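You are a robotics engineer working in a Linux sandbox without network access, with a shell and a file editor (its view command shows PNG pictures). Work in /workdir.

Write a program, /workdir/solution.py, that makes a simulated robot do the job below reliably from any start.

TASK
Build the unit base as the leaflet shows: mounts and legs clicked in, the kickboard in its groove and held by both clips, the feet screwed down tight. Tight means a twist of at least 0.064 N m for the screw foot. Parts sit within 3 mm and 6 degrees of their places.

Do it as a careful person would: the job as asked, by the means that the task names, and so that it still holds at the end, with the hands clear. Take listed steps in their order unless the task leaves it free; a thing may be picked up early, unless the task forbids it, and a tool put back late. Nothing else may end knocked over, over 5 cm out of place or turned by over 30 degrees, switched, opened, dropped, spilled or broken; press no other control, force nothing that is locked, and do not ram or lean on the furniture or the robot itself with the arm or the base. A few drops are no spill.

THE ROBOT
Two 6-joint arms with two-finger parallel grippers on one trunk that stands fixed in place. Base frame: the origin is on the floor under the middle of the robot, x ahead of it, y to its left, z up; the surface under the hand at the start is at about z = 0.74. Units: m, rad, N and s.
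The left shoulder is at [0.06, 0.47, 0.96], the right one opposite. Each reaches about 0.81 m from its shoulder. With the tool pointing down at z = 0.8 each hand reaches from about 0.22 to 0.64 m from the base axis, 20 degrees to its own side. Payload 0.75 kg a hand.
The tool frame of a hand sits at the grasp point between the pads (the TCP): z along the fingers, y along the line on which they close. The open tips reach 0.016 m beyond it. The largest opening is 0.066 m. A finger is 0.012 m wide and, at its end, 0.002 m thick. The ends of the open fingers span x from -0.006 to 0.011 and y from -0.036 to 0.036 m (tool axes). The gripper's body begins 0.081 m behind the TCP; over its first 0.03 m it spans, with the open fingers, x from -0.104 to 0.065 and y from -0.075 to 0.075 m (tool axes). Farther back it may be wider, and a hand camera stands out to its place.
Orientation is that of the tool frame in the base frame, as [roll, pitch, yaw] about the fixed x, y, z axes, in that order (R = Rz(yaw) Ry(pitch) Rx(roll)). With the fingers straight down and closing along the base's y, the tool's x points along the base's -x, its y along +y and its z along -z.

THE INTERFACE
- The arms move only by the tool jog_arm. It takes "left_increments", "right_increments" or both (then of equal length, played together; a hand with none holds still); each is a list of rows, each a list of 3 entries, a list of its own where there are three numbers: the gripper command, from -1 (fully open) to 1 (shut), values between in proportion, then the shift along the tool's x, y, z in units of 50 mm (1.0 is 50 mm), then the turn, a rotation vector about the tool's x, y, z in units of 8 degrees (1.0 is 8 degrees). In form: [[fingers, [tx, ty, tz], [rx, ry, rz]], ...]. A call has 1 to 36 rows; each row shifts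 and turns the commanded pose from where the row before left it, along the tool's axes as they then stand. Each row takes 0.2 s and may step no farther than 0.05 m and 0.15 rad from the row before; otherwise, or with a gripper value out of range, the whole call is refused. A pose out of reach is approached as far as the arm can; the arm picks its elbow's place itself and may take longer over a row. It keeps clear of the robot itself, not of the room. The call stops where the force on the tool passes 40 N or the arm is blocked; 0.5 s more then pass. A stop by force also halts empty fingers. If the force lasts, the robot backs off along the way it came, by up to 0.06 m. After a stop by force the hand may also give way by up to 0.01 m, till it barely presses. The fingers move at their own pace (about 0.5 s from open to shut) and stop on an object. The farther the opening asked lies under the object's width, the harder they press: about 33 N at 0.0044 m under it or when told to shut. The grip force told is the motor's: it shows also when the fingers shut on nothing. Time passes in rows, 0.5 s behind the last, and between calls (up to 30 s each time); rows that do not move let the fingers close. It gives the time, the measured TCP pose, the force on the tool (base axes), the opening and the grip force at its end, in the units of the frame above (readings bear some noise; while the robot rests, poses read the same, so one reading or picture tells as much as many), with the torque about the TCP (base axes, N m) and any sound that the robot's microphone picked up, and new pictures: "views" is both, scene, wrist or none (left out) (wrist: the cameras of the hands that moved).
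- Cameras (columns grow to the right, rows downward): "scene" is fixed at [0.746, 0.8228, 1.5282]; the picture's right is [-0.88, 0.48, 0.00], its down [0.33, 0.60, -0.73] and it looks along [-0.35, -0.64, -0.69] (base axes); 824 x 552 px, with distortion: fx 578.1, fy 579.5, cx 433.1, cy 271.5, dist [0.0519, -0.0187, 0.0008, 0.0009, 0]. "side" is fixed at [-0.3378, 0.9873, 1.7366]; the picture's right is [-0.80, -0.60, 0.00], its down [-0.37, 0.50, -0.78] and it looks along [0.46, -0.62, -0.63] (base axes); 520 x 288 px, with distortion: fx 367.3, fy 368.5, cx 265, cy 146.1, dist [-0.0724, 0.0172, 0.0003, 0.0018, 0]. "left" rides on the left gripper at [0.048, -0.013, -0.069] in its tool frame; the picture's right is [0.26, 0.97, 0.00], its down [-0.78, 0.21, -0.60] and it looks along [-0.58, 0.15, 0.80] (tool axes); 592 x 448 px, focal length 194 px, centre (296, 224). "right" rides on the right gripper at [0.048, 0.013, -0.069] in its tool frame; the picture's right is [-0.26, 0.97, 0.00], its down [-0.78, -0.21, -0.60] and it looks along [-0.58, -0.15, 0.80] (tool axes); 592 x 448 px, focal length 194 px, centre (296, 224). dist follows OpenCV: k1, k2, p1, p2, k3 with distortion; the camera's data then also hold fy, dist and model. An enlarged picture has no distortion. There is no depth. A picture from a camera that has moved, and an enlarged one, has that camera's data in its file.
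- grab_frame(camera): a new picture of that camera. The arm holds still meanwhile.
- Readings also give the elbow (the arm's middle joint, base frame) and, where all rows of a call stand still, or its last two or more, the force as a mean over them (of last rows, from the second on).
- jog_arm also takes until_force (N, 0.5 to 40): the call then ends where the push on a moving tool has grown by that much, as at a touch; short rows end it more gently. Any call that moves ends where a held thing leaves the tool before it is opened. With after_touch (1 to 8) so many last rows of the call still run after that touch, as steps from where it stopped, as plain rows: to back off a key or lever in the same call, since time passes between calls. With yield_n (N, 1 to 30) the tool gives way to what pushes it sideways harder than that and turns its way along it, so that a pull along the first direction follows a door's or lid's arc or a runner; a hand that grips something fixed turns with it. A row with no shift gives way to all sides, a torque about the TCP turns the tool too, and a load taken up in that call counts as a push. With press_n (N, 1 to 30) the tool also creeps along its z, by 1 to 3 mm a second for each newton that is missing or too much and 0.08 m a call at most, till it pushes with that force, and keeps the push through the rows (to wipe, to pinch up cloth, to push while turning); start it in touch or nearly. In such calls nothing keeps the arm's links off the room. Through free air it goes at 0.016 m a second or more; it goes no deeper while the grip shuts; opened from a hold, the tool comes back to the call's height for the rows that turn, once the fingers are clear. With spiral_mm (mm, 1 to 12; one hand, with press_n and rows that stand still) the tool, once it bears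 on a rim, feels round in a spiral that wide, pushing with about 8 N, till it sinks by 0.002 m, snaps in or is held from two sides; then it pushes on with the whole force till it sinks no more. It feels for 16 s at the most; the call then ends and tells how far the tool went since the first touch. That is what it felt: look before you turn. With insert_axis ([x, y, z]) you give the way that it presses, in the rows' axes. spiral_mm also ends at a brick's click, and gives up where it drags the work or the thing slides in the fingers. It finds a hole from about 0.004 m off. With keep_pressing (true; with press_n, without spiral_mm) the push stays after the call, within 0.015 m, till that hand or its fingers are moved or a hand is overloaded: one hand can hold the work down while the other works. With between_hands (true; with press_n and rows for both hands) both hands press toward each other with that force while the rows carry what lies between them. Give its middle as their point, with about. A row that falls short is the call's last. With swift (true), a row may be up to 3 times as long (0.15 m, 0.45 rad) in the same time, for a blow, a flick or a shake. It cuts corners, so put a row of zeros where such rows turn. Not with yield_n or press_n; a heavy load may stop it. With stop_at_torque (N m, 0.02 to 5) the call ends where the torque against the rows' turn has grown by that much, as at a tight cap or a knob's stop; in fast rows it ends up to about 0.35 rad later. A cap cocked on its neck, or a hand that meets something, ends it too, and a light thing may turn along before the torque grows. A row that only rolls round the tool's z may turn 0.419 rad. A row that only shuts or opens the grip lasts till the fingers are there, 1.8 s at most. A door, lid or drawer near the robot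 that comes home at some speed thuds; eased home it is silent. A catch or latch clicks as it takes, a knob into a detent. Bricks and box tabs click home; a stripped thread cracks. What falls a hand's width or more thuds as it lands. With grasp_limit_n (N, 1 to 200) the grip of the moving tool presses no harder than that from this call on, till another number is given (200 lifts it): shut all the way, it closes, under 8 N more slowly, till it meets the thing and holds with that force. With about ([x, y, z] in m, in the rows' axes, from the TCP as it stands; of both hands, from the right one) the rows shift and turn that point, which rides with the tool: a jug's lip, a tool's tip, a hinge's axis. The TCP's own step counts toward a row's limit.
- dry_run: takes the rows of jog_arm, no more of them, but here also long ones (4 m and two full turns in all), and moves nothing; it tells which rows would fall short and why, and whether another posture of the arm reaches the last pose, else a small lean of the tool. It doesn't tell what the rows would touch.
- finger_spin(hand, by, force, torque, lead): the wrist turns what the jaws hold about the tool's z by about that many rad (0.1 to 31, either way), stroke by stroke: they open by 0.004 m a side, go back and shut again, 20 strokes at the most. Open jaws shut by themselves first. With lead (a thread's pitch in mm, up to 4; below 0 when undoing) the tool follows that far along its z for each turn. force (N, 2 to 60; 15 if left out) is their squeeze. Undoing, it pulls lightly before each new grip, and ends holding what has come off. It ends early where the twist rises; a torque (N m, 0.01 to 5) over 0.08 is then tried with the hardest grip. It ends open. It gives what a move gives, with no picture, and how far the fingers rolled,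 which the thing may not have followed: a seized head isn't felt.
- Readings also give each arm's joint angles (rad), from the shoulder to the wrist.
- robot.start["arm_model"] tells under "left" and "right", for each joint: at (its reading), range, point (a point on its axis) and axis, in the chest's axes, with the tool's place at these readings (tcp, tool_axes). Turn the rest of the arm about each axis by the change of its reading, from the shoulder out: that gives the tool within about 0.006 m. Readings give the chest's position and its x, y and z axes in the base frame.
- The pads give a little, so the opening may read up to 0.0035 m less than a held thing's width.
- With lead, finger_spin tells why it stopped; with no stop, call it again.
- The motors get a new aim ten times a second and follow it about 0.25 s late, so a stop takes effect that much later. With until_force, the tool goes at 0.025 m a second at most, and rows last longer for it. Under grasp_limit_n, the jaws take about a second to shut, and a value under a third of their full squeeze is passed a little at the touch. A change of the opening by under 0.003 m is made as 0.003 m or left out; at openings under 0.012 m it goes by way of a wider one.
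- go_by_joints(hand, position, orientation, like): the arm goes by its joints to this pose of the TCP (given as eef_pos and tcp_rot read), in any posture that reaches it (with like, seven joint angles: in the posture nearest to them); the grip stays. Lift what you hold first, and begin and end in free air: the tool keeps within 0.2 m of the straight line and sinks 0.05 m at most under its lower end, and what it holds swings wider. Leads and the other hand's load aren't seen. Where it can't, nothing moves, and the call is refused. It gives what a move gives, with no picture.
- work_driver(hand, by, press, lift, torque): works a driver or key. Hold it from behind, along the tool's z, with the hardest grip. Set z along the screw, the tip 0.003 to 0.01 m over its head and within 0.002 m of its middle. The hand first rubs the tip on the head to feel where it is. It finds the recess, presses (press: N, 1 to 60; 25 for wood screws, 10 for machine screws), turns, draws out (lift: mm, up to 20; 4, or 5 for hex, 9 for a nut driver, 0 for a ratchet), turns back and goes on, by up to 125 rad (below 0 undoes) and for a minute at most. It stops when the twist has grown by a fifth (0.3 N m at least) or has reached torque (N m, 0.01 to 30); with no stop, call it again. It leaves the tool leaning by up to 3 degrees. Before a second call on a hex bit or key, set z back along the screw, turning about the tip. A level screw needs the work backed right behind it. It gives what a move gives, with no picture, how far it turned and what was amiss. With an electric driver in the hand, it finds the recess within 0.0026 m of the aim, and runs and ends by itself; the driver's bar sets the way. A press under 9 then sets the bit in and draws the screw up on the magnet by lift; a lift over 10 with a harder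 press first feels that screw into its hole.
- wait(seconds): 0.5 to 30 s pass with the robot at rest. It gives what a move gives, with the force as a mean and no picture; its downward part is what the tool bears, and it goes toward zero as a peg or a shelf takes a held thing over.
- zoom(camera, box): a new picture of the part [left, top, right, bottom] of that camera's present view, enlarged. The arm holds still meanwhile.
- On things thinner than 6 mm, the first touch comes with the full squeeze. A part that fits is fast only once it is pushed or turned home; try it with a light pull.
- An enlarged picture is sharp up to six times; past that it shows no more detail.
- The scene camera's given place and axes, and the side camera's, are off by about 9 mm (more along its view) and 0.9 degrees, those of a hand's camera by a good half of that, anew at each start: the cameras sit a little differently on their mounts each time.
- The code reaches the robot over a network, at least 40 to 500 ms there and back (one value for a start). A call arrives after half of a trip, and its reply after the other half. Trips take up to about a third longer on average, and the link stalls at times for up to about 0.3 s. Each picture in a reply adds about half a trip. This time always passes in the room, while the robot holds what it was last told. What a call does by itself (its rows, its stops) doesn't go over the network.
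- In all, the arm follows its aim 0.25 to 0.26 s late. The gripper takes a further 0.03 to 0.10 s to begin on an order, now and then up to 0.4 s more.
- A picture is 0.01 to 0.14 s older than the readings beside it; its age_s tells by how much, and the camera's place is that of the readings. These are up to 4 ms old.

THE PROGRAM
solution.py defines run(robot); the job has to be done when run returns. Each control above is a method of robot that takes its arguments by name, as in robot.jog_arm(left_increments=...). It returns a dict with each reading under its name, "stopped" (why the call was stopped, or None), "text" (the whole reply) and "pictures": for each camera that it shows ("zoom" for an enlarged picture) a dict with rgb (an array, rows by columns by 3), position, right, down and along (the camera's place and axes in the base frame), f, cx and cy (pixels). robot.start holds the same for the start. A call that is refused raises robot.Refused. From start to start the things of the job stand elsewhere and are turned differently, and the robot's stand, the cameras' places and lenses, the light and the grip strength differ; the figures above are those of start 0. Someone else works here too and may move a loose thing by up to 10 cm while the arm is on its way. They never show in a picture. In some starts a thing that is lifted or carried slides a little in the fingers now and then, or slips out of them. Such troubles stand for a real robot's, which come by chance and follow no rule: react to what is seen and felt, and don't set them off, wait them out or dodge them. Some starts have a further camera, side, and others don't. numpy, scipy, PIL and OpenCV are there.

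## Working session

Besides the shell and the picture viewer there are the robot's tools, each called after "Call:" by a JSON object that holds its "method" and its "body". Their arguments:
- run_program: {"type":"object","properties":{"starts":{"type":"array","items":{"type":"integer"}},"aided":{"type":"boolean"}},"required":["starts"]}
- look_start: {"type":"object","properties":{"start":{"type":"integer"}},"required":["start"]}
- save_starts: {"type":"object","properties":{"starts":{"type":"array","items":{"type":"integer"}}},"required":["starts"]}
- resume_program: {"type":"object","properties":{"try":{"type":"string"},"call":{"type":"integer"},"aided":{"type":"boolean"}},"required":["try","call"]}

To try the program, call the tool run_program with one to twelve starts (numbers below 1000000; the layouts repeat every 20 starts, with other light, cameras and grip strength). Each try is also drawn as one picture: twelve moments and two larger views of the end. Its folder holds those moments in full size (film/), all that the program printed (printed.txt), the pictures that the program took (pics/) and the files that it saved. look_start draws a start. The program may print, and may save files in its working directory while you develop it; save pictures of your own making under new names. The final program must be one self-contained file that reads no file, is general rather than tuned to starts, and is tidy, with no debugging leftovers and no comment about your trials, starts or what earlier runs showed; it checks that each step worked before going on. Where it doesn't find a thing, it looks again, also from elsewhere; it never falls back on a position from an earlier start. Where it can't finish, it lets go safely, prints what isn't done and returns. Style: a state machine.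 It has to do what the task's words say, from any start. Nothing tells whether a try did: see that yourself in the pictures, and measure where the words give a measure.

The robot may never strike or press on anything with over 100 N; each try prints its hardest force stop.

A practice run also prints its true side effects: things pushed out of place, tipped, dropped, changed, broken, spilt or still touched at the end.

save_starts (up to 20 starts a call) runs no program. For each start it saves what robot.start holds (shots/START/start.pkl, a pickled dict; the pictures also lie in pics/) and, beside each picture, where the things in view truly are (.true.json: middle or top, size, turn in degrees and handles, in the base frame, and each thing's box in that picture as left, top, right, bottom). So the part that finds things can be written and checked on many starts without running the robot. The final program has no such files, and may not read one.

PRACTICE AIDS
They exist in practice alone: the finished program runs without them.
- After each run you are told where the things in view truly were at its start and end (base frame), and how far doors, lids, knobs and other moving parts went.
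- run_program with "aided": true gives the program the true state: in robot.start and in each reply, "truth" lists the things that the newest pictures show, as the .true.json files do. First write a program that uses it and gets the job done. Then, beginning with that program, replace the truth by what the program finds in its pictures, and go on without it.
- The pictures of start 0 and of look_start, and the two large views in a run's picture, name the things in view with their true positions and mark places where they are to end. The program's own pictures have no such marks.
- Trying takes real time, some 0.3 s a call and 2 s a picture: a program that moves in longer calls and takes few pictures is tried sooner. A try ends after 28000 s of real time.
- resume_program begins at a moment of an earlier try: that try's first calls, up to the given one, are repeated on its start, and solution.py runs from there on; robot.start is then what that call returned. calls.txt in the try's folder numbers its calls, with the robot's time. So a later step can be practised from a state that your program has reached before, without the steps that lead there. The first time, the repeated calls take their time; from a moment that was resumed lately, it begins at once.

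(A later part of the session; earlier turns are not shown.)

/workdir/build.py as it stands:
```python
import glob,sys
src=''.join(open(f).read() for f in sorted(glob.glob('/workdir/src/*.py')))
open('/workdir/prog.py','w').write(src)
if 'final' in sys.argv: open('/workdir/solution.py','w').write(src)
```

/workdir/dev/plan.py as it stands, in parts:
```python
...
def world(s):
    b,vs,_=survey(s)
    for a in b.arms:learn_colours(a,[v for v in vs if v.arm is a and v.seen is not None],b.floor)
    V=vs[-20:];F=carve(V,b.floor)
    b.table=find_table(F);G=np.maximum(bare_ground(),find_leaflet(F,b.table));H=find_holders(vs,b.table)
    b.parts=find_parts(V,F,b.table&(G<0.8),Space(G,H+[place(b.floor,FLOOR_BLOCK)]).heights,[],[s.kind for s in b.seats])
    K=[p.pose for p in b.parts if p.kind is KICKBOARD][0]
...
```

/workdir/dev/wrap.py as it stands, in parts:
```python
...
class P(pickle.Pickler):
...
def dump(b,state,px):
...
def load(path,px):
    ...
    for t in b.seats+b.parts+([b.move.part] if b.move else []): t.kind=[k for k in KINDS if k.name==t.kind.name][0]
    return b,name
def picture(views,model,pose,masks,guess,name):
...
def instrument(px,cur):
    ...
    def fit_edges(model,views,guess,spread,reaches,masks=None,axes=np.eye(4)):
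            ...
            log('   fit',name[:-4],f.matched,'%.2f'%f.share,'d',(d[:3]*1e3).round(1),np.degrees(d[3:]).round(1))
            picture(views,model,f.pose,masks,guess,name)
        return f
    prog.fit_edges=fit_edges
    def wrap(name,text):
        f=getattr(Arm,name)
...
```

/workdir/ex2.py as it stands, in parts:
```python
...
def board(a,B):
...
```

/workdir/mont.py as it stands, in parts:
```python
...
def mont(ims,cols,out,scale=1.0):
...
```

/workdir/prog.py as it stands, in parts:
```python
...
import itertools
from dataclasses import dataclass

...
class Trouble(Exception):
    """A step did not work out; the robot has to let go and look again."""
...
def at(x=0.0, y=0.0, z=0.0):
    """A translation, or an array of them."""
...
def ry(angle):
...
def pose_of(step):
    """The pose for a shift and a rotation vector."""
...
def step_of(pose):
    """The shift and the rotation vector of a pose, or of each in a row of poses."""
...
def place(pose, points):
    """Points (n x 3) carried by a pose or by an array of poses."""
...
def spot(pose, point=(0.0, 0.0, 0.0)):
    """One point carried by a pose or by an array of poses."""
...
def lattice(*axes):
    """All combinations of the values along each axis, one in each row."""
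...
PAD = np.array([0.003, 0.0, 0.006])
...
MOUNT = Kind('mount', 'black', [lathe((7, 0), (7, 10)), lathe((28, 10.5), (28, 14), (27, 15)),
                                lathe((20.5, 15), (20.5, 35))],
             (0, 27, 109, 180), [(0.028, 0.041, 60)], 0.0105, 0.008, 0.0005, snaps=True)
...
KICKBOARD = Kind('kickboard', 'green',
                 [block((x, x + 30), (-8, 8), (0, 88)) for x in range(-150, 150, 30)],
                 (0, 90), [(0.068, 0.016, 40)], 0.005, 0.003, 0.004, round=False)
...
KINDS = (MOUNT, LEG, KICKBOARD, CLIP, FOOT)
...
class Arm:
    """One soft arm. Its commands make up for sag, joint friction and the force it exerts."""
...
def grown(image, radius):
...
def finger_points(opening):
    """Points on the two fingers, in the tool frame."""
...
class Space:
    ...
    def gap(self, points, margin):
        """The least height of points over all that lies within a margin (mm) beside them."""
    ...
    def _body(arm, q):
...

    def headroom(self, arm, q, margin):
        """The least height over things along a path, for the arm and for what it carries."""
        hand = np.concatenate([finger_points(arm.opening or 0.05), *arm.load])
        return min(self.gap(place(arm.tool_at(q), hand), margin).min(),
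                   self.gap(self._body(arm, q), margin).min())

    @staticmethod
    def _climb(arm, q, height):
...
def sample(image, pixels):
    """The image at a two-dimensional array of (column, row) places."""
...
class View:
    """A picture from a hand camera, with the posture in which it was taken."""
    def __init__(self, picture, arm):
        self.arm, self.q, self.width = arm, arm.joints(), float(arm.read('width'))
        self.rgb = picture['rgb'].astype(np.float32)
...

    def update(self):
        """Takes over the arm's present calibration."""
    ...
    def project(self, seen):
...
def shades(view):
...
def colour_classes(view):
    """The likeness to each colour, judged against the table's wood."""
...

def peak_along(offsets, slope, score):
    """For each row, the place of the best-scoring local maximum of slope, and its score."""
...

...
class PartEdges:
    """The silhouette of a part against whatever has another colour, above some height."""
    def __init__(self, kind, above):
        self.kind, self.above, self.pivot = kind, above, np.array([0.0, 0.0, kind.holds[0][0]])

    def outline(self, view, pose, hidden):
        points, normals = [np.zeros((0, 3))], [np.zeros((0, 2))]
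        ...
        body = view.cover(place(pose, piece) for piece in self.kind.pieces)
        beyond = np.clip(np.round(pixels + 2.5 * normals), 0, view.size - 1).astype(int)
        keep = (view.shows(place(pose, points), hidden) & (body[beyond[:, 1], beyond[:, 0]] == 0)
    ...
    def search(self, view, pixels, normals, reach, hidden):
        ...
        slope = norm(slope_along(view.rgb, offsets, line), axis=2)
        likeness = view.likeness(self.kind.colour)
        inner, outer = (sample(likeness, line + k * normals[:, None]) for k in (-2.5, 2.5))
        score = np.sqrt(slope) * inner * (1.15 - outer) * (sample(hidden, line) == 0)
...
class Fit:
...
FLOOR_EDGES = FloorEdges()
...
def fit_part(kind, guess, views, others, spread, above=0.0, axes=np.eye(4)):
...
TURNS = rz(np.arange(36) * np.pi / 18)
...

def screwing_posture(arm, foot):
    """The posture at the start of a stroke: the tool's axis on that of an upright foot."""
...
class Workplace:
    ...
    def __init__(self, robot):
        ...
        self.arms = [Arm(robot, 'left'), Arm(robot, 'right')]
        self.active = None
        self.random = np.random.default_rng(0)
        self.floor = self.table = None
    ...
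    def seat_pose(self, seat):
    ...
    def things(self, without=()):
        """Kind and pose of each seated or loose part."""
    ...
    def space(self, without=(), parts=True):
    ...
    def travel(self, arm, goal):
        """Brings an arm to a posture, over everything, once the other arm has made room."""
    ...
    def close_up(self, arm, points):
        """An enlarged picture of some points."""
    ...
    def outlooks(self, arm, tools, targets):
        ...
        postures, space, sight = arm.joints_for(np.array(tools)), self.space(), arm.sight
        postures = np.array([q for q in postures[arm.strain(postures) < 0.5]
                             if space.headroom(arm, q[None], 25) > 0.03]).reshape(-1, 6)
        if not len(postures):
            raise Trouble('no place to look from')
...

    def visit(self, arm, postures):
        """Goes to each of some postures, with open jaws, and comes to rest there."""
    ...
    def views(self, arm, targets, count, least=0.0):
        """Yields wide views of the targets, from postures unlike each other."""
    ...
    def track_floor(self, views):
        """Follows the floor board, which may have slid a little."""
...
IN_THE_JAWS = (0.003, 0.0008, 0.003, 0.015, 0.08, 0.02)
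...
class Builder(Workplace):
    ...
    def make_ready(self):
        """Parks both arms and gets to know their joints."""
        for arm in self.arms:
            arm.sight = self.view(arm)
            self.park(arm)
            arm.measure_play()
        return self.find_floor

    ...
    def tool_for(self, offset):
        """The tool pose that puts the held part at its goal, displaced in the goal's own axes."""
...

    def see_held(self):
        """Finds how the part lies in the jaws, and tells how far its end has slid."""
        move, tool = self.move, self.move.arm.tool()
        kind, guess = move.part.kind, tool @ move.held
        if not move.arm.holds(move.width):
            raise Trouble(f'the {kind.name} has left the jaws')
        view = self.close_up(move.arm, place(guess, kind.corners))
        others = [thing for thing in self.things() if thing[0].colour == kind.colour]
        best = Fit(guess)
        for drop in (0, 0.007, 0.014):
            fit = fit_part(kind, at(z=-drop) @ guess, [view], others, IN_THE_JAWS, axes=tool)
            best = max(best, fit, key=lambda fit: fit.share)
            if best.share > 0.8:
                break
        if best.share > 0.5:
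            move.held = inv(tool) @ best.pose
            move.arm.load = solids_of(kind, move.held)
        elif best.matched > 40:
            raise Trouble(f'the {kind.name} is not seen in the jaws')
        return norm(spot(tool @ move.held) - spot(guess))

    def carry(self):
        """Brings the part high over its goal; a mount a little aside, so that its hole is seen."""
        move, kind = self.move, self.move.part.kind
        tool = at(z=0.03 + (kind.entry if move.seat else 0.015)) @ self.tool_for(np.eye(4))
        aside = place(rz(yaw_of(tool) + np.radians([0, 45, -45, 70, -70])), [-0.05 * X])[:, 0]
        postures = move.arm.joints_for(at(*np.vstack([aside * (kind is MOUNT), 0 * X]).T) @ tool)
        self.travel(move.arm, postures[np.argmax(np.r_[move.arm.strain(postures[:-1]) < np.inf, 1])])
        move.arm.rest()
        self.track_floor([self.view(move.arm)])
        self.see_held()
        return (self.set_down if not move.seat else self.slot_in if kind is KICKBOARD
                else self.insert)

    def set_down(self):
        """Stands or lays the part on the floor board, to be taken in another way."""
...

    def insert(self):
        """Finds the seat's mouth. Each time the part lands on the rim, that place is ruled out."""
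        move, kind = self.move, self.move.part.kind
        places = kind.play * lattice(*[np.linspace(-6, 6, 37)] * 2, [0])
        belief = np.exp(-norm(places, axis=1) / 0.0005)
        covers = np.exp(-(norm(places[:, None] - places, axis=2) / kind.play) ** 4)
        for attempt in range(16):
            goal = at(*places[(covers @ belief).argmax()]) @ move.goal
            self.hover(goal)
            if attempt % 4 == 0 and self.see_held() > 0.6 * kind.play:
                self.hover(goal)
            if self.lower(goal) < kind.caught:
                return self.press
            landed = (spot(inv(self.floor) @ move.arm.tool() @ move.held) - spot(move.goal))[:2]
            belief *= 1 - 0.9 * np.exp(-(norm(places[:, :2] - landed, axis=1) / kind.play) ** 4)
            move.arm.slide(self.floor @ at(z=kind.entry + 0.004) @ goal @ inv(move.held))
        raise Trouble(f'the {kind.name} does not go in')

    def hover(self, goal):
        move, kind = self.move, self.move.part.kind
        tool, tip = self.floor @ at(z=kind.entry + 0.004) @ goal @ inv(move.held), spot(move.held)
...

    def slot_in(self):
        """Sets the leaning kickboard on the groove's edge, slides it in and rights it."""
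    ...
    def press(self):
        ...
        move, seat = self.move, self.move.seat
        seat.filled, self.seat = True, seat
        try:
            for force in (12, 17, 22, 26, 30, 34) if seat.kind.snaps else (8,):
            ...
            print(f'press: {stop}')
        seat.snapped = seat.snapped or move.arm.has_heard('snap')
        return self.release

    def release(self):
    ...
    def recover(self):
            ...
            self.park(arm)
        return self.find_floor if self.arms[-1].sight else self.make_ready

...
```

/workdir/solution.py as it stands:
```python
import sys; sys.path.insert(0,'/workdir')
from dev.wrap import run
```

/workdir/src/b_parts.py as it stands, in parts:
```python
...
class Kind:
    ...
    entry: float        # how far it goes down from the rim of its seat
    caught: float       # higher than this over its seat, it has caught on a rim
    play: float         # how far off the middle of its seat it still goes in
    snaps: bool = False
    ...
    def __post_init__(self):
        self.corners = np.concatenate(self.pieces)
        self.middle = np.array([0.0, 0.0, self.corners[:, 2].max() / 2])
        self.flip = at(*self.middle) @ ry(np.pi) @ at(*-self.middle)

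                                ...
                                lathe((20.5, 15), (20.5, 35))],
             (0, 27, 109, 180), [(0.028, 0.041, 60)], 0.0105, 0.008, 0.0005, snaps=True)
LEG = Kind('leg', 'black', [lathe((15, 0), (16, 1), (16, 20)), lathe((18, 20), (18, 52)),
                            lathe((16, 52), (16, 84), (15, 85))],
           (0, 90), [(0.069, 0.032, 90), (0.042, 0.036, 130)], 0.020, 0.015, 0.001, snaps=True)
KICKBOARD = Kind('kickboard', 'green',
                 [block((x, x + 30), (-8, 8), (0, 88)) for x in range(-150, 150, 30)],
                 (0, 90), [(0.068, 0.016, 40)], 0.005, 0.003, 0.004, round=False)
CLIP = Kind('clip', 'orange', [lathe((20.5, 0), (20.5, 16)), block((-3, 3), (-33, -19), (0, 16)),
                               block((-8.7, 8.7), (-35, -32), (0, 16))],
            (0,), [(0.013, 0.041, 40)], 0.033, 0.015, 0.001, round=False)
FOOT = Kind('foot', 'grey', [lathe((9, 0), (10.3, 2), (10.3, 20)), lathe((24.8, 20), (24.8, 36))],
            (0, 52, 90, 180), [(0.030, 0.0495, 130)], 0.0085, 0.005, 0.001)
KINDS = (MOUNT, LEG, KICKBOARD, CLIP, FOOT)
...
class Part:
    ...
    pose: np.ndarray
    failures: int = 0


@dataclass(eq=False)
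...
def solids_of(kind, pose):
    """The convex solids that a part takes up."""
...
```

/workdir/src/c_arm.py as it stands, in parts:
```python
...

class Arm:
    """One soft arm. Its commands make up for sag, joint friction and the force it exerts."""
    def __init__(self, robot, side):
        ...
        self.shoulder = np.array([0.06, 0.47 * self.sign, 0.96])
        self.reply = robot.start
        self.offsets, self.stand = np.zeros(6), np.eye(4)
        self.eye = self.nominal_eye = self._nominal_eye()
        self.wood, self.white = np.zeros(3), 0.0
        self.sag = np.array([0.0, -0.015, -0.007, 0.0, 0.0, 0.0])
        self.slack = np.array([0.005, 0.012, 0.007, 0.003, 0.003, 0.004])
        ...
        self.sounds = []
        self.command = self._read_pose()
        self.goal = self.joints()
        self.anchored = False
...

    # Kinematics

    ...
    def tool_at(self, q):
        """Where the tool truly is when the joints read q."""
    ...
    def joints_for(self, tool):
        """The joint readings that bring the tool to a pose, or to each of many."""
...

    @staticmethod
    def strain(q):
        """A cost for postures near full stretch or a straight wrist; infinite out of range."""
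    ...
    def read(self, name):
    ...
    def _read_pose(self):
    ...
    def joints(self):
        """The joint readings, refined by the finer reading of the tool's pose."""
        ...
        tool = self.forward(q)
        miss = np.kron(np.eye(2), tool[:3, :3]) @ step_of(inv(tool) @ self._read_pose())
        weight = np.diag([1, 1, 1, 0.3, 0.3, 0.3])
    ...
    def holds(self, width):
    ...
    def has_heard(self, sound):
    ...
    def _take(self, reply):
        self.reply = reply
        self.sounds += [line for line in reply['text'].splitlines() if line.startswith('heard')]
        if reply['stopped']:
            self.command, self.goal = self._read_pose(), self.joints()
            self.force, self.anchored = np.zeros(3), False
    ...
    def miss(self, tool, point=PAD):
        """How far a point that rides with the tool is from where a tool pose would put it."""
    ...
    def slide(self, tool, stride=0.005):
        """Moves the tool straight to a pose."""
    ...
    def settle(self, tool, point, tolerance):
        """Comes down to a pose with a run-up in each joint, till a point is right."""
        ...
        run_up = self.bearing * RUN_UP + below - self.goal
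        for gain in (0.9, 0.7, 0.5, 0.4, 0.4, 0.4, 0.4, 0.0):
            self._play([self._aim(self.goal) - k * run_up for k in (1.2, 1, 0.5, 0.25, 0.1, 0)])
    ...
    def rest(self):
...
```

View /workdir/v/b.png

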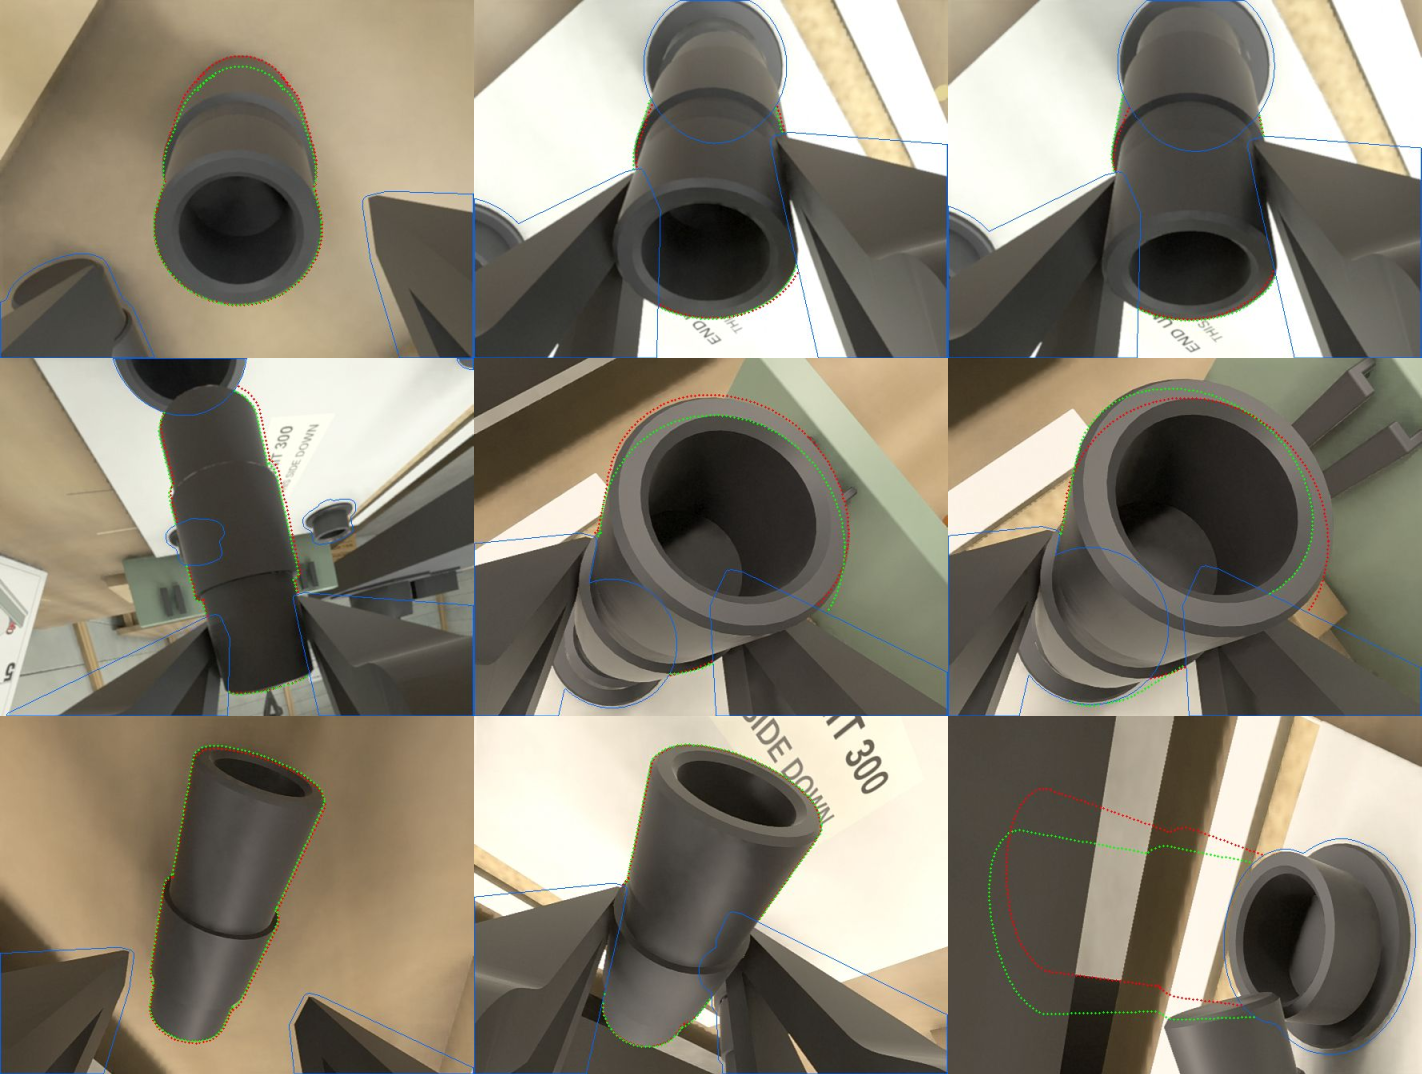

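```bash
cd /workdir; df -h . | tail -1; du -sh runs; ls runs/025_start0/pics | sed -n '1,6p;$p'; cat runs/025_start0/pics/665_zoom.json 2>/dev/null | head -c 600; python3 - <<'EOF'
import cv2,glob,numpy as np,sys
sys.path.insert(0,'/workdir')
print(sorted(glob.glob('runs/025_start0/pics/66*')),sorted(glob.glob('runs/025_start0/pics/32*')))
EOF
cat >> dev/exp.py <<'EOF'
def creep(b,px,log):
    m=b.move;a=m.arm;tip=spot(m.held)
    tool=b.tool_for(at(z=0.03))
    for k in range(10):
        a.settle(tool,tip,0.01);e0=a.miss(tool,tip)*1e3
        r=px.zoom(camera=a.side,box=[200,150,400,300])
        if k==0:log(list(r))
        if a.side+'_eef_pos' in r: a.reply=r
        e1=a.miss(tool,tip)*1e3
        a.reply=px.wait(seconds=2);e2=a.miss(tool,tip)*1e3
        q=a.joints();a.rest();e3=a.miss(tool,tip)*1e3
        a.slide(at(z=-.004)@tool,0.003);e4=a.miss(at(z=-.004)@tool,tip)*1e3
        a.slide(at(z=-.009)@tool,0.003);e5=a.miss(at(z=-.009)@tool,tip)*1e3
        log(e0,e1,e2,e3,e4,e5,'q',(q-a.joints_for(tool))*1e3)
        a.slide(tool);a.goal=a.joints_for(tool);a.trim+=0.5*(a.goal-q)
EOF
echo '{"try":"025_start0","call":486,"exp":"creep"}' > dev/cfg.json; ls runs/025_start0/st_048*; sed -n '1,2p;148,150p' runs/025_start0/calls.txt
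```

```text
/dev/vda        252G  3.0G   79G   4% /
1.4G	runs
380_zoom.json
380_zoom.png
386_zoom.json
386_zoom.png
391_zoom.json
391_zoom.png
925_left.png
['runs/025_start0/pics/663_zoom.json', 'runs/025_start0/pics/663_zoom.png', 'runs/025_start0/pics/669_zoom.json', 'runs/025_start0/pics/669_zoom.png'] []
runs/025_start0/st_0480.pz
runs/025_start0/st_0486.pz
1 0.1 s grab_frame
2 0.9 s go_by_joints
148 285.3 s jog_arm
149 285.3 s grab_frame
150 292.8 s jog_arm
```

```bash
cd /workdir; python3 - <<'EOF'
s=open('dev/wrap.py').read()
s=s.replace("            picture(views,model,f.pose,masks,guess,name)\n","""            picture(views,model,f.pose,masks,guess,name)
            vs=[dict(rgb=cv2.imencode('.png',v.rgb.astype(np.uint8))[1],q=v.q,width=v.width,f=v.f,centre=v.centre,size=v.size,load=v.load,arm={k:getattr(v.arm,k) for k in('side','offsets','stand','eye','wood','white','shoulder')}) for v in views]
            pickle.dump((n,vs,guess,spread,reaches,masks and [np.packbits(m>0) for m in masks],axes,getattr(model,'above',0)),open(name[:-4]+'.pk','wb'))
""")
open('dev/wrap.py','w').write(s)
EOF
cat >> tst.py <<'EOF'
def replay(path):
    n,vs,guess,spread,reaches,masks,axes,above=pickle.load(open(path,'rb'));views=[]
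    for e in vs:
        a=Arm.__new__(Arm);a.__dict__.update(e['arm']);v=View.__new__(View);v.__dict__.update(e);v.arm=a;v.rgb=cv2.imdecode(e['rgb'],1).astype(np.float32);v.update();views.append(v)
    masks=masks and [np.unpackbits(m)[:v.size.prod()].reshape(v.size[::-1]) for m,v in zip(masks,views)]
    model=FLOOR_EDGES if n=='floor' else PartEdges([k for k in KINDS if k.name==n][0],above)
    return model,views,guess,spread,reaches,masks,axes
EOF
python3 -c "import solution"
```

```text
(no output)
```

Call:
{"method": "resume_program", "body": {"try": "025_start0", "call": 486}}

```text
start 0: the program ran to its end; ended at 939 s after 70 calls; force stops 0; side effects: lg leg is still touched; picture: runs/026_start0/film.png
truly, at the start (base frame, m): unit floor middle [0.391, 0.105, 0.749], turned -90.0 degrees; kickboard middle [0.398, 0.316, 0.789], turned 178.0 degrees; kickboard clip middle [0.386, 0.453, 0.748], turned -15.0 degrees; kickboard clip middle [0.259, 0.396, 0.748], turned 172.0 degrees; leg mount middle [0.365, 0.593, 0.757], turned 29.0 degrees; unit leg middle [0.261, -0.11, 0.758], turned -125.0 degrees; screw foot middle [0.609, -0.205, 0.758], turned 141.0 degrees; leg mount middle [0.478, 0.414, 0.764], turned -92.0 degrees; unit leg middle [0.366, -0.128, 0.782], turned -105.0 degrees; screw foot middle [0.519, -0.376, 0.758], turned 63.0 degrees; leg mount middle [0.567, 0.496, 0.764], turned -92.0 degrees; unit leg middle [0.467, -0.109, 0.758], turned -126.0 degrees; screw foot middle [0.301, -0.334, 0.758], turned -62.0 degrees; leg mount middle [0.564, 0.41, 0.764], turned -92.0 degrees; unit leg middle [0.586, -0.113, 0.758], turned 15.0 degrees; screw foot middle [0.294, -0.255, 0.758], turned -175.0 degrees
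truly, at the end (base frame, m): unit floor middle [0.363, 0.128, 0.749], turned -90.0 degrees; kickboard middle [0.398, 0.316, 0.789], turned 178.0 degrees; kickboard clip middle [0.386, 0.453, 0.748], turned -15.0 degrees; kickboard clip middle [0.259, 0.396, 0.748], turned 172.0 degrees; leg mount middle [0.295, 0.228, 0.765], turned -47.0 degrees; unit leg middle [0.261, -0.11, 0.758], turned -125.0 degrees; screw foot middle [0.609, -0.205, 0.758], turned 141.0 degrees; leg mount middle [0.296, 0.028, 0.765], turned -145.0 degrees; unit leg middle [0.294, 0.025, 0.832], turned -90.0 degrees; screw foot middle [0.519, -0.376, 0.758], turned 63.0 degrees; leg mount middle [0.453, 0.229, 0.765], turned -117.0 degrees; unit leg middle [0.467, -0.109, 0.758], turned -126.0 degrees; screw foot middle [0.301, -0.334, 0.758], turned -62.0 degrees; leg mount middle [0.454, 0.029, 0.765], turned -112.0 degrees; unit leg middle [0.586, -0.113, 0.758], turned 15.0 degrees; screw foot middle [0.294, -0.255, 0.758], turned -175.0 degrees
```

```bash
cd /workdir; cut -c1-330 runs/026_start0/log.txt | grep -v settle
```

```text
['stopped', 'text', '2.96 times; it has an f, cx and cy of its own', 'pictures']
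[2.01 1.98 5.68] [2.01 1.98 5.68] [1.44 3.5  6.59] [1.35 3.51 6.68] [1.21 3.61 6.25] [0.78 2.88 2.11] q [  2.49   1.86  19.11  -5.93 -11.05   2.67]
[0.55 0.39 2.19] [0.55 0.39 2.19] [0.04 1.16 2.91] [0.06 1.49 3.05] [-0.21  1.1   1.48] [0.02 1.31 2.21] q [ 0.4  -0.71 11.29 -2.57 -9.59 -2.32]
[1.88 0.36 1.39] [1.88 0.36 1.39] [1.36 0.86 2.17] [1.38 1.19 2.3 ] [1.07 0.09 0.61] [ 0.84 -0.29  0.87] q [ 0.32 -2.38 11.84  2.57 -8.19 -1.79]
[ 1.12 -0.36  0.49] [ 1.12 -0.36  0.49] [ 1.   -0.17  1.22] [ 0.9  -0.1   1.41] [ 0.41 -0.5  -0.05] [ 0.39 -0.35 -0.38] q [ 1.54 -1.5   6.99  0.45 -6.72  1.04]
[0.57 0.1  0.49] [0.57 0.1  0.49] [0.48 0.7  1.09] [0.37 0.75 1.21] [-0.21  0.09 -0.95] [-0.2   0.24 -1.46] q [ 0.6   0.79  2.26 -0.74 -0.18  0.29]
[-0.02 -0.33 -0.76] [-0.02 -0.33 -0.76] [-0.23 -0.07  0.17] [-0.35  0.02  0.38] [-0.57 -0.25 -0.7 ] [-1.1  -0.54 -1.98] q [ 0.02 -2.51  5.28 -0.74 -5.53 -0.08]
[ 0.38 -0.74 -1.22] [ 0.38 -0.74 -1.22] [0.44 0.35 0.07] [0.46 0.7  0.31] [ 0.06 -0.47 -1.09] [-0.43 -0.88 -1.57] q [ 0.33 -2.84  5.56  0.26 -3.28 -1.18]
[ 1.4  -1.12 -0.3 ] [ 1.4  -1.12 -0.3 ] [ 1.01 -0.41  0.11] [ 0.89 -0.33  0.3 ] [ 0.3  -1.02 -0.9 ] [ 0.64 -0.74 -0.78] q [ 1.28 -1.2   2.63  1.45 -2.28 -0.62]
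[ 0.03  0.06 -0.51] [ 0.03  0.06 -0.51] [-0.16  0.32 -0.12] [-0.25  0.71  0.11] [-0.53 -0.49 -1.98] [-0.35  0.29 -1.11] q [ 1.34  2.93 -5.87 -3.83  6.24  3.56]
[ 0.56 -1.33 -1.07] [ 0.56 -1.33 -1.07] [ 0.47 -0.66 -0.23] [ 0.35 -0.58 -0.03] [-0.05 -1.47 -2.09] [-0.02 -0.56 -0.91] q [ 1.62  2.88 -6.14 -0.68  4.35  1.18]
```

```bash
cd /workdir; cat > dev/cls.py <<'EOF'
import sys; sys.path.insert(0,'/workdir')
from tst import *
import glob,json
from dev.wrap import load,Proxy
run=sys.argv[1];d=glob.glob(f'runs/{run}*')[0]
calls=[int(l.split()[0]) for l in open(d+'/calls.txt') if l.split()[-1]=='zoom'];pics=sorted(glob.glob(d+'/pics/*zoom.png'),key=lambda f:int(f.split('/')[-1].split('_')[0]));calls=calls[-len(pics):]
b,_=load(sorted(glob.glob(d+'/st*.pz'))[0],None);ims=[]
for c in sys.argv[2:]:
    side,c=c[0],int(c[1:]);f=pics[calls.index(c)];a=b.arms[side=='r']
    v=View.__new__(View);v.rgb=cv2.imread(f)[:,:,::-1].astype(np.float32);v.arm=a;C=colour_classes(v)
    ims+=[cv2.imread(f),np.uint8(255*np.dstack([C['black'],C['green'],C['grey']]).clip(0,1))]
    print(a.wood,a.white,[v.rgb[y,x] for y,x in((45,300),(30,400),(250,300),(20,60))]);print(open(f[:-3]+'json').read()[:420])
import mont;mont.mont(ims,4,'v/a.png',.6)
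EOF
python3 dev/cls.py 025 l665 l615 r471 l668
```

```text
[4.94 4.72 4.36] 0.55129576 [array([176., 141.,  94.], dtype=float32), array([198., 204., 170.], dtype=float32), array([33., 31., 29.], dtype=float32), array([38., 33., 25.], dtype=float32)]
{"position": [0.3126, 0.1999, 0.9368], "right": [0.6772, 0.7269, 0.1145], "down": [0.7287, -0.641, -0.241], "along": [-0.1018, 0.2466, -0.9638], "f": 484.4, "cx": 212.2, "cy": 329.0, "age_s": 0.078}
[4.94 4.72 4.36] 0.55129576 [array([35., 30., 23.], dtype=float32), array([92., 72., 48.], dtype=float32), array([58., 55., 50.], dtype=float32), array([128., 100.,  67.], dtype=float32)]
{"position": [0.2904, -0.0447, 0.8536], "right": [0.9033, -0.4282, 0.0249], "down": [-0.2831, -0.5516, 0.7846], "along": [-0.3222, -0.7159, -0.6195], "f": 431.0, "cx": 256.8, "cy": 395.9, "age_s": 0.083}
[4.99 4.84 4.54] 0.4904852 [array([156., 136., 102.], dtype=float32), array([165., 144., 107.], dtype=float32), array([12., 12., 12.], dtype=float32), array([176., 153., 110.], dtype=float32)]
{"position": [0.3244, -0.1532, 0.9221], "right": [-0.5928, 0.8051, -0.0201], "down": [0.6314, 0.4802, 0.609], "along": [0.4999, 0.3484, -0.7929], "f": 737.7, "cx": 309.8, "cy": 430.1, "age_s": 0.078}
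[4.94 4.72 4.36] 0.55129576 [array([97., 92., 83.], dtype=float32), array([111., 119.,  89.], dtype=float32), array([30., 28., 25.], dtype=float32), array([38., 29., 15.], dtype=float32)]
{"position": [0.3046, 0.2098, 0.9178], "right": [0.6629, 0.7436, 0.0876], "down": [0.7473, -0.65, -0.1385], "along": [-0.046, 0.1573, -0.9865], "f": 525.9, "cx": 203.1, "cy": 329.6, "age_s": 0.088}
```

View /workdir/v/a.png

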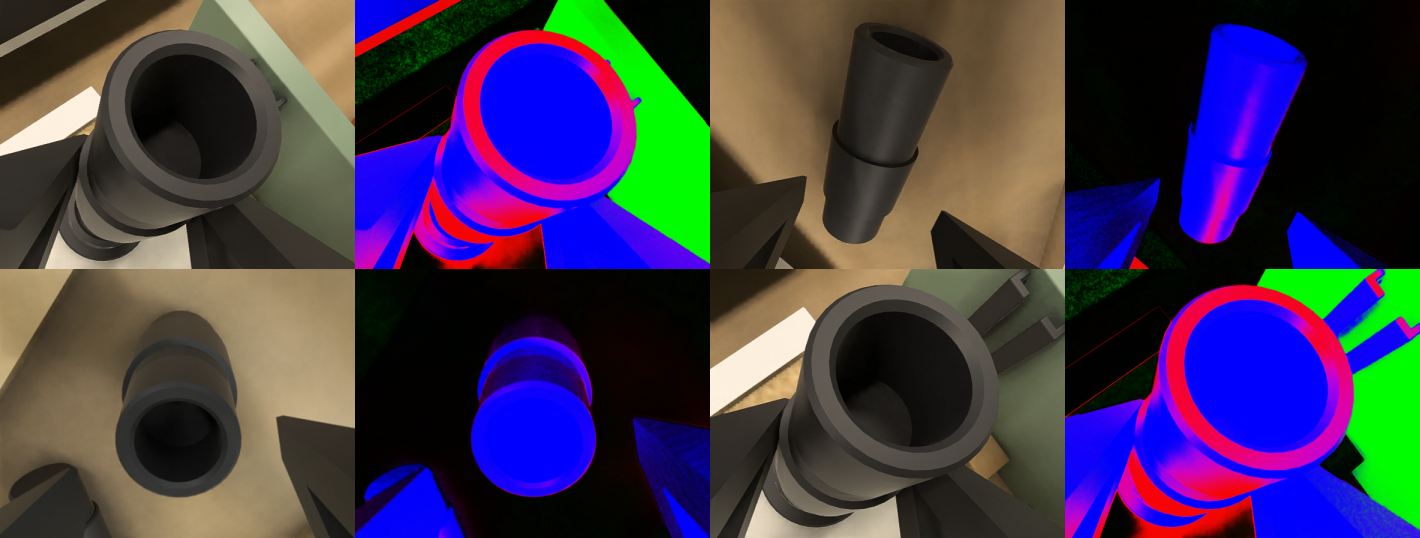

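```bash
cd /workdir; cat > dev/ed.py <<'EOF'
def sub(f,a,b,n=1):
    f=F.get(f,f);s=open(f).read();assert s.count(a)>=1,(f,a);open(f,'w').write(s.replace(a,b) if n==0 else s.replace(a,b,n))
def between(f,a,b,new):
    f=F.get(f,f);s=open(f).read();i=s.index(a);j=s.index(b,i) if b else len(s);open(f,'w').write(s[:i]+new+s[j:])
import glob
F={p.split('/')[-1][0]:p for p in glob.glob('/workdir/src/*.py')};F['w']='/workdir/dev/wrap.py'
EOF
python3 - <<'EOF'
from dev.ed import *
between('c',"        self.reply = robot.start","        self.wood,","""        self.reply = robot.start
        self.pose = self._read_pose()
        self.offsets, self.stand = np.zeros(6), np.eye(4)
        self.eye = self.nominal_eye = inv(self.pose) @ camera_of(robot.start['pictures'][side])
""")
between('c',"        self.command = self._read_pose()\n        self.goal = self.joints()","    # Kinematics","""        self.command, self.goal, self.anchored = self.pose, self.joints(), False

""")
sub('c',"step_of(inv(tool) @ self._read_pose())","step_of(inv(tool) @ self.pose)")
sub('c',"        self.reply = reply\n","        self.reply = reply\n        self.pose = self._read_pose()\n")
sub('c',"self.command, self.goal = self._read_pose(), self.joints()","self.command, self.goal = self.pose, self.joints()")
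sub('c',"                self.command = self._read_pose()","                self.command = self.pose")
sub('c',"class Arm:",'''def camera_of(picture):
    """The pose of a picture's camera, as the joints' readings give it."""
    axes = np.transpose([picture[name] for name in ('right', 'down', 'along')])
    return pose_of(np.r_[picture['position'], Rotation.from_matrix(axes).as_rotvec()])


class Arm:''')
sub('c',"(0.9, 0.7, 0.5, 0.4, 0.4, 0.4, 0.4, 0.0)","(0.9, 0.7, 0.5, 0.5, 0.4, 0.0)")
sub('e',"        self.arm, self.q, self.width","        arm.pose = camera_of(picture) @ inv(arm.nominal_eye)\n        self.arm, self.q, self.width")
sub('h',"        self.active = None\n","        for arm in self.arms:\n            arm.sight = View(robot.start['pictures'][arm.side], arm)\n        self.active = None\n")
sub('k',"            arm.sight = self.view(arm)\n","")
sub('k',"        return self.find_floor if self.arms[-1].sight else self.make_ready","        return self.find_floor")
sub('e',"def peak_along(",'''def own_likeness(view, colour, body, hidden):
    """The likeness to a part's colour; where the part is large, to the shades it shows here."""
    likeness = view.likeness(colour)
    inside, around = (body > 0) & (hidden == 0), (grown(body, 30) > body) & (hidden == 0)
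    if min(inside.sum(), around.sum()) < 3000 or likeness[inside].mean() < 0.35:
        return likeness
    bins = shades(view) @ [[7, 20, 30], [0, 0, -30], [0, -20, 0]] + [-12, 8, 10]
    bins = np.clip(bins, 0, 31).astype(int) @ [1024, 32, 1]
    inner, outer = (ndimage.gaussian_filter(
        np.bincount(bins[region], minlength=32 ** 3).reshape(32, 32, 32) / region.sum(), 0.7
    ).ravel()[bins] for region in (inside, around))
    return np.float32((inner + 2e-4 * likeness) / (inner + outer + 2e-4))


def peak_along(''')
sub('e',"np.array([0.0, 0.0, kind.holds[0][0]])\n","np.array([0.0, 0.0, kind.holds[0][0]])\n        self.likeness = {}\n")
sub('e',"        beyond = np.clip(np.round(pixels + 2.5","        if view not in self.likeness:\n            self.likeness[view] = own_likeness(view, self.kind.colour, body, hidden)\n        beyond = np.clip(np.round(pixels + 2.5")
sub('e',"        likeness = view.likeness(self.kind.colour)\n        inner, outer = (sample(likeness, line","        inner, outer = (sample(self.likeness[view], line")
sub('b',"    caught: float       # higher than this over its seat, it has caught on a rim\n","")
sub('b',"0.008, 0.0005","0.0005");sub('b',"0.015, 0.001, snaps","0.001, snaps");sub('b',"0.003, 0.004, round","0.004, round");sub('b',"0.015, 0.001, round","0.001, round");sub('b',"0.0085, 0.005, 0.001)","0.0085, 0.001)")
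sub('b',"        self.corners = np.concatenate(self.pieces)\n","        self.corners = np.concatenate(self.pieces)\n        self.caught = min(0.55 * self.entry, 0.006)\n")
sub('g',"    failures: int = 0\n","    failures: int = 0\n    landings: list = field(default_factory=list)  # where it has come down on the seat's rim\n")
sub('a',"import dataclass","import dataclass, field")
between('k',"    def see_held(self):","    def set_down(self):",'''    def see_held(self):
        """Finds how the part lies in the jaws, where it may have slid or turned."""
        move, kind = self.move, self.move.part.kind
        if not move.arm.holds(move.width):
            raise Trouble(f'the {kind.name} has left the jaws')
        view = self.close_up(move.arm, place(move.arm.tool() @ move.held, kind.corners))
        tool, best = move.arm.tool(), Fit(move.held)
        others = [thing for thing in self.things() if thing[0].colour == kind.colour]
        for drop, turn in ((0, 0), (0.007, 0), (0, 0.2), (0, -0.2), (0.014, 0)):
            guess = at(z=-drop) @ tool @ at(*PAD) @ ry(turn) @ at(*-PAD) @ move.held
            fit = fit_part(kind, guess, [view], others, IN_THE_JAWS, axes=tool)
            best = max(best, fit, key=lambda fit: fit.share)
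            if best.share > 0.8:
                break
        if best.share < 0.5:
            raise Trouble(f'the {kind.name} is not seen in the jaws')
        move.held = inv(tool) @ best.pose
        move.arm.load = solids_of(kind, move.held)

    def carry(self):
        """Brings the part high over its goal, and looks at it and at the floor board."""
        move, kind = self.move, self.move.part.kind
        tool = at(z=0.03 + (kind.entry if move.seat else 0.015)) @ self.tool_for(np.eye(4))
        if move.seat and kind.snaps:
            tool = self.beside(move.arm, tool, spot(self.seat_pose(move.seat), kind.entry * Z))
        self.travel(move.arm, move.arm.joints_for(tool))
        move.arm.rest()
        self.track_floor([self.view(move.arm)])
        self.see_held()
        return (self.set_down if not move.seat else self.slot_in if kind is KICKBOARD
                else self.insert)

''')
between('k',"    def insert(self):","    def slot_in(self):",'''    def insert(self):
        """Lowers the part into its seat; where it lands on the rim, it tries another place."""
        move, kind = self.move, self.move.part.kind
        for _ in range(4 if kind is MOUNT else 2):
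            goal = self.floor @ at(*likeliest_mouth(kind.play, move.landings)) @ move.goal
            hover = at(z=kind.entry + 0.005) @ goal @ inv(move.held)
            move.arm.settle(hover, spot(move.held), 0.0003 + 0.4 * kind.play)
            for height in np.r_[np.arange(kind.entry - 0.005, 0.002, -0.007), 0]:
                move.arm.slide(at(z=height) @ goal @ inv(move.held), 0.003)
                if self.height() > height + 0.003:
                    break
            if self.height() < kind.caught:
                return self.press
            move.landings.append(spot(inv(self.floor) @ move.arm.tool() @ move.held) - spot(move.goal))
            move.arm.slide(hover)
        if len(move.landings) > (15 if kind is MOUNT else 7):
            raise Trouble(f'the {kind.name} does not go in')
        return self.carry

''')
sub('g',"def screwing_posture(",'''def likeliest_mouth(play, landings):
    """Where a seat's mouth most likely is, now that some places were found to be rim."""
    places = play * lattice(*[np.linspace(-5, 5, 31)] * 2, [0])

    def opens_at(points):
        return np.exp(-(norm((points[..., None, :] - places)[..., :2], axis=-1) / play) ** 4)

    belief = np.exp(-norm(places, axis=1) / 0.0005)
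    for landing in landings:
        belief *= 1 - 0.85 * opens_at(landing)
    return places[(opens_at(places) @ belief).argmax()]


def screwing_posture(''')
sub('h',"    def visit(self",'''    def beside(self, arm, tool, point):
        """A tool pose near a given one, from which a point is seen well clear of the load."""
        tools = at(*place(TURNS[::2], [0.055 * X])[:, 0].T) @ tool
        postures, sight = arm.joints_for(tools), arm.sight
        pixels = sight.project(place(inv(tools @ arm.eye), [point]))
        hand = sight.project(place(inv(arm.eye), np.vstack([*arm.load, finger_points(0.035)])))
        room = np.min([norm(pixels - hand, axis=2).min(1), *(pixels[:, 0].T - 10),
                       *(sight.size * [1, 0.55] - pixels[:, 0]).T], 0)
        merit = np.minimum(room, 45) - 10 * arm.strain(postures)
        merit[self.space().headroom(arm, postures[:, None], 7) < 0.005] = -np.inf
        return tools[merit.argmax()] if np.isfinite(merit.max()) else tool

    def visit(self''')
between('d',"    def headroom(self","    @staticmethod\n    def _climb",'''    def headroom(self, arm, q, margin):
        """The least height over things along a path, for the arm and for what it carries."""
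        hand = np.concatenate([finger_points(arm.opening or 0.05), *arm.load])
        return np.minimum(self.gap(place(arm.tool_at(q), hand), margin),
                          self.gap(self._body(arm, q), margin)).min(-1)

''')
sub('h',"""        postures = np.array([q for q in postures[arm.strain(postures) < 0.5]
                             if space.headroom(arm, q[None], 25) > 0.03]).reshape(-1, 6)
""","""        postures = postures[arm.strain(postures) < 0.5]
        postures = postures[space.headroom(arm, postures[:, None], 25) > 0.03]
""")
sub('k',"""        seat.filled, self.seat = True, seat
        try:""","""        try:""")
sub('k',"""        seat.snapped = seat.snapped or move.arm.has_heard('snap')
""","""        seat.snapped = seat.snapped or move.arm.has_heard('snap')
        seat.filled, self.seat = True, seat
""")
sub('w',"    return b,name","""    for a in b.arms:
        if not hasattr(a,'pose'): a.pose=a._read_pose()
    if b.move and not hasattr(b.move,'landings'): b.move.landings=[]
    return b,name""")
EOF
python3 build.py; python3 -c "import solution"; echo '{"try":"025_start0","call":486,"state":"carry","until":"done>=15 or b.troubles>2"}' > dev/cfg.json
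```

```text
(no output)
```

Call:
{"method": "resume_program", "body": {"try": "025_start0", "call": 486}}

```text
start 0: the program ran to its end; ended at 1355 s after 301 calls; force stops 0; side effects: none; picture: runs/027_start0/film.png
truly, at the start (base frame, m): unit floor middle [0.391, 0.105, 0.749], turned -90.0 degrees; kickboard middle [0.398, 0.316, 0.789], turned 178.0 degrees; kickboard clip middle [0.386, 0.453, 0.748], turned -15.0 degrees; kickboard clip middle [0.259, 0.396, 0.748], turned 172.0 degrees; leg mount middle [0.365, 0.593, 0.757], turned 29.0 degrees; unit leg middle [0.261, -0.11, 0.758], turned -125.0 degrees; screw foot middle [0.609, -0.205, 0.758], turned 141.0 degrees; leg mount middle [0.478, 0.414, 0.764], turned -92.0 degrees; unit leg middle [0.366, -0.128, 0.782], turned -105.0 degrees; screw foot middle [0.519, -0.376, 0.758], turned 63.0 degrees; leg mount middle [0.567, 0.496, 0.764], turned -92.0 degrees; unit leg middle [0.467, -0.109, 0.758], turned -126.0 degrees; screw foot middle [0.301, -0.334, 0.758], turned -62.0 degrees; leg mount middle [0.564, 0.41, 0.764], turned -92.0 degrees; unit leg middle [0.586, -0.113, 0.758], turned 15.0 degrees; screw foot middle [0.294, -0.255, 0.758], turned -175.0 degrees
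truly, at the end (base frame, m): unit floor middle [0.363, 0.128, 0.749], turned -90.0 degrees; kickboard middle [0.398, 0.316, 0.789], turned 178.0 degrees; kickboard clip middle [0.386, 0.453, 0.748], turned -15.0 degrees; kickboard clip middle [0.259, 0.396, 0.748], turned 172.0 degrees; leg mount middle [0.295, 0.228, 0.765], turned -47.0 degrees; unit leg middle [0.453, 0.228, 0.805], turned -80.0 degrees; screw foot middle [0.609, -0.205, 0.758], turned 141.0 degrees; leg mount middle [0.296, 0.028, 0.765], turned -145.0 degrees; unit leg middle [0.296, 0.028, 0.805], turned -90.0 degrees; screw foot middle [0.519, -0.376, 0.758], turned 63.0 degrees; leg mount middle [0.453, 0.228, 0.765], turned -117.0 degrees; unit leg middle [0.467, -0.109, 0.758], turned -126.0 degrees; screw foot middle [0.301, -0.334, 0.758], turned -62.0 degrees; leg mount middle [0.454, 0.028, 0.765], turned -112.0 degrees; unit leg middle [0.295, 0.228, 0.805], turned -50.0 degrees; screw foot middle [0.294, -0.255, 0.758], turned -175.0 degrees
done 7/15 troubles 3 calls 787 t 1354 real 515 cpu 18
```

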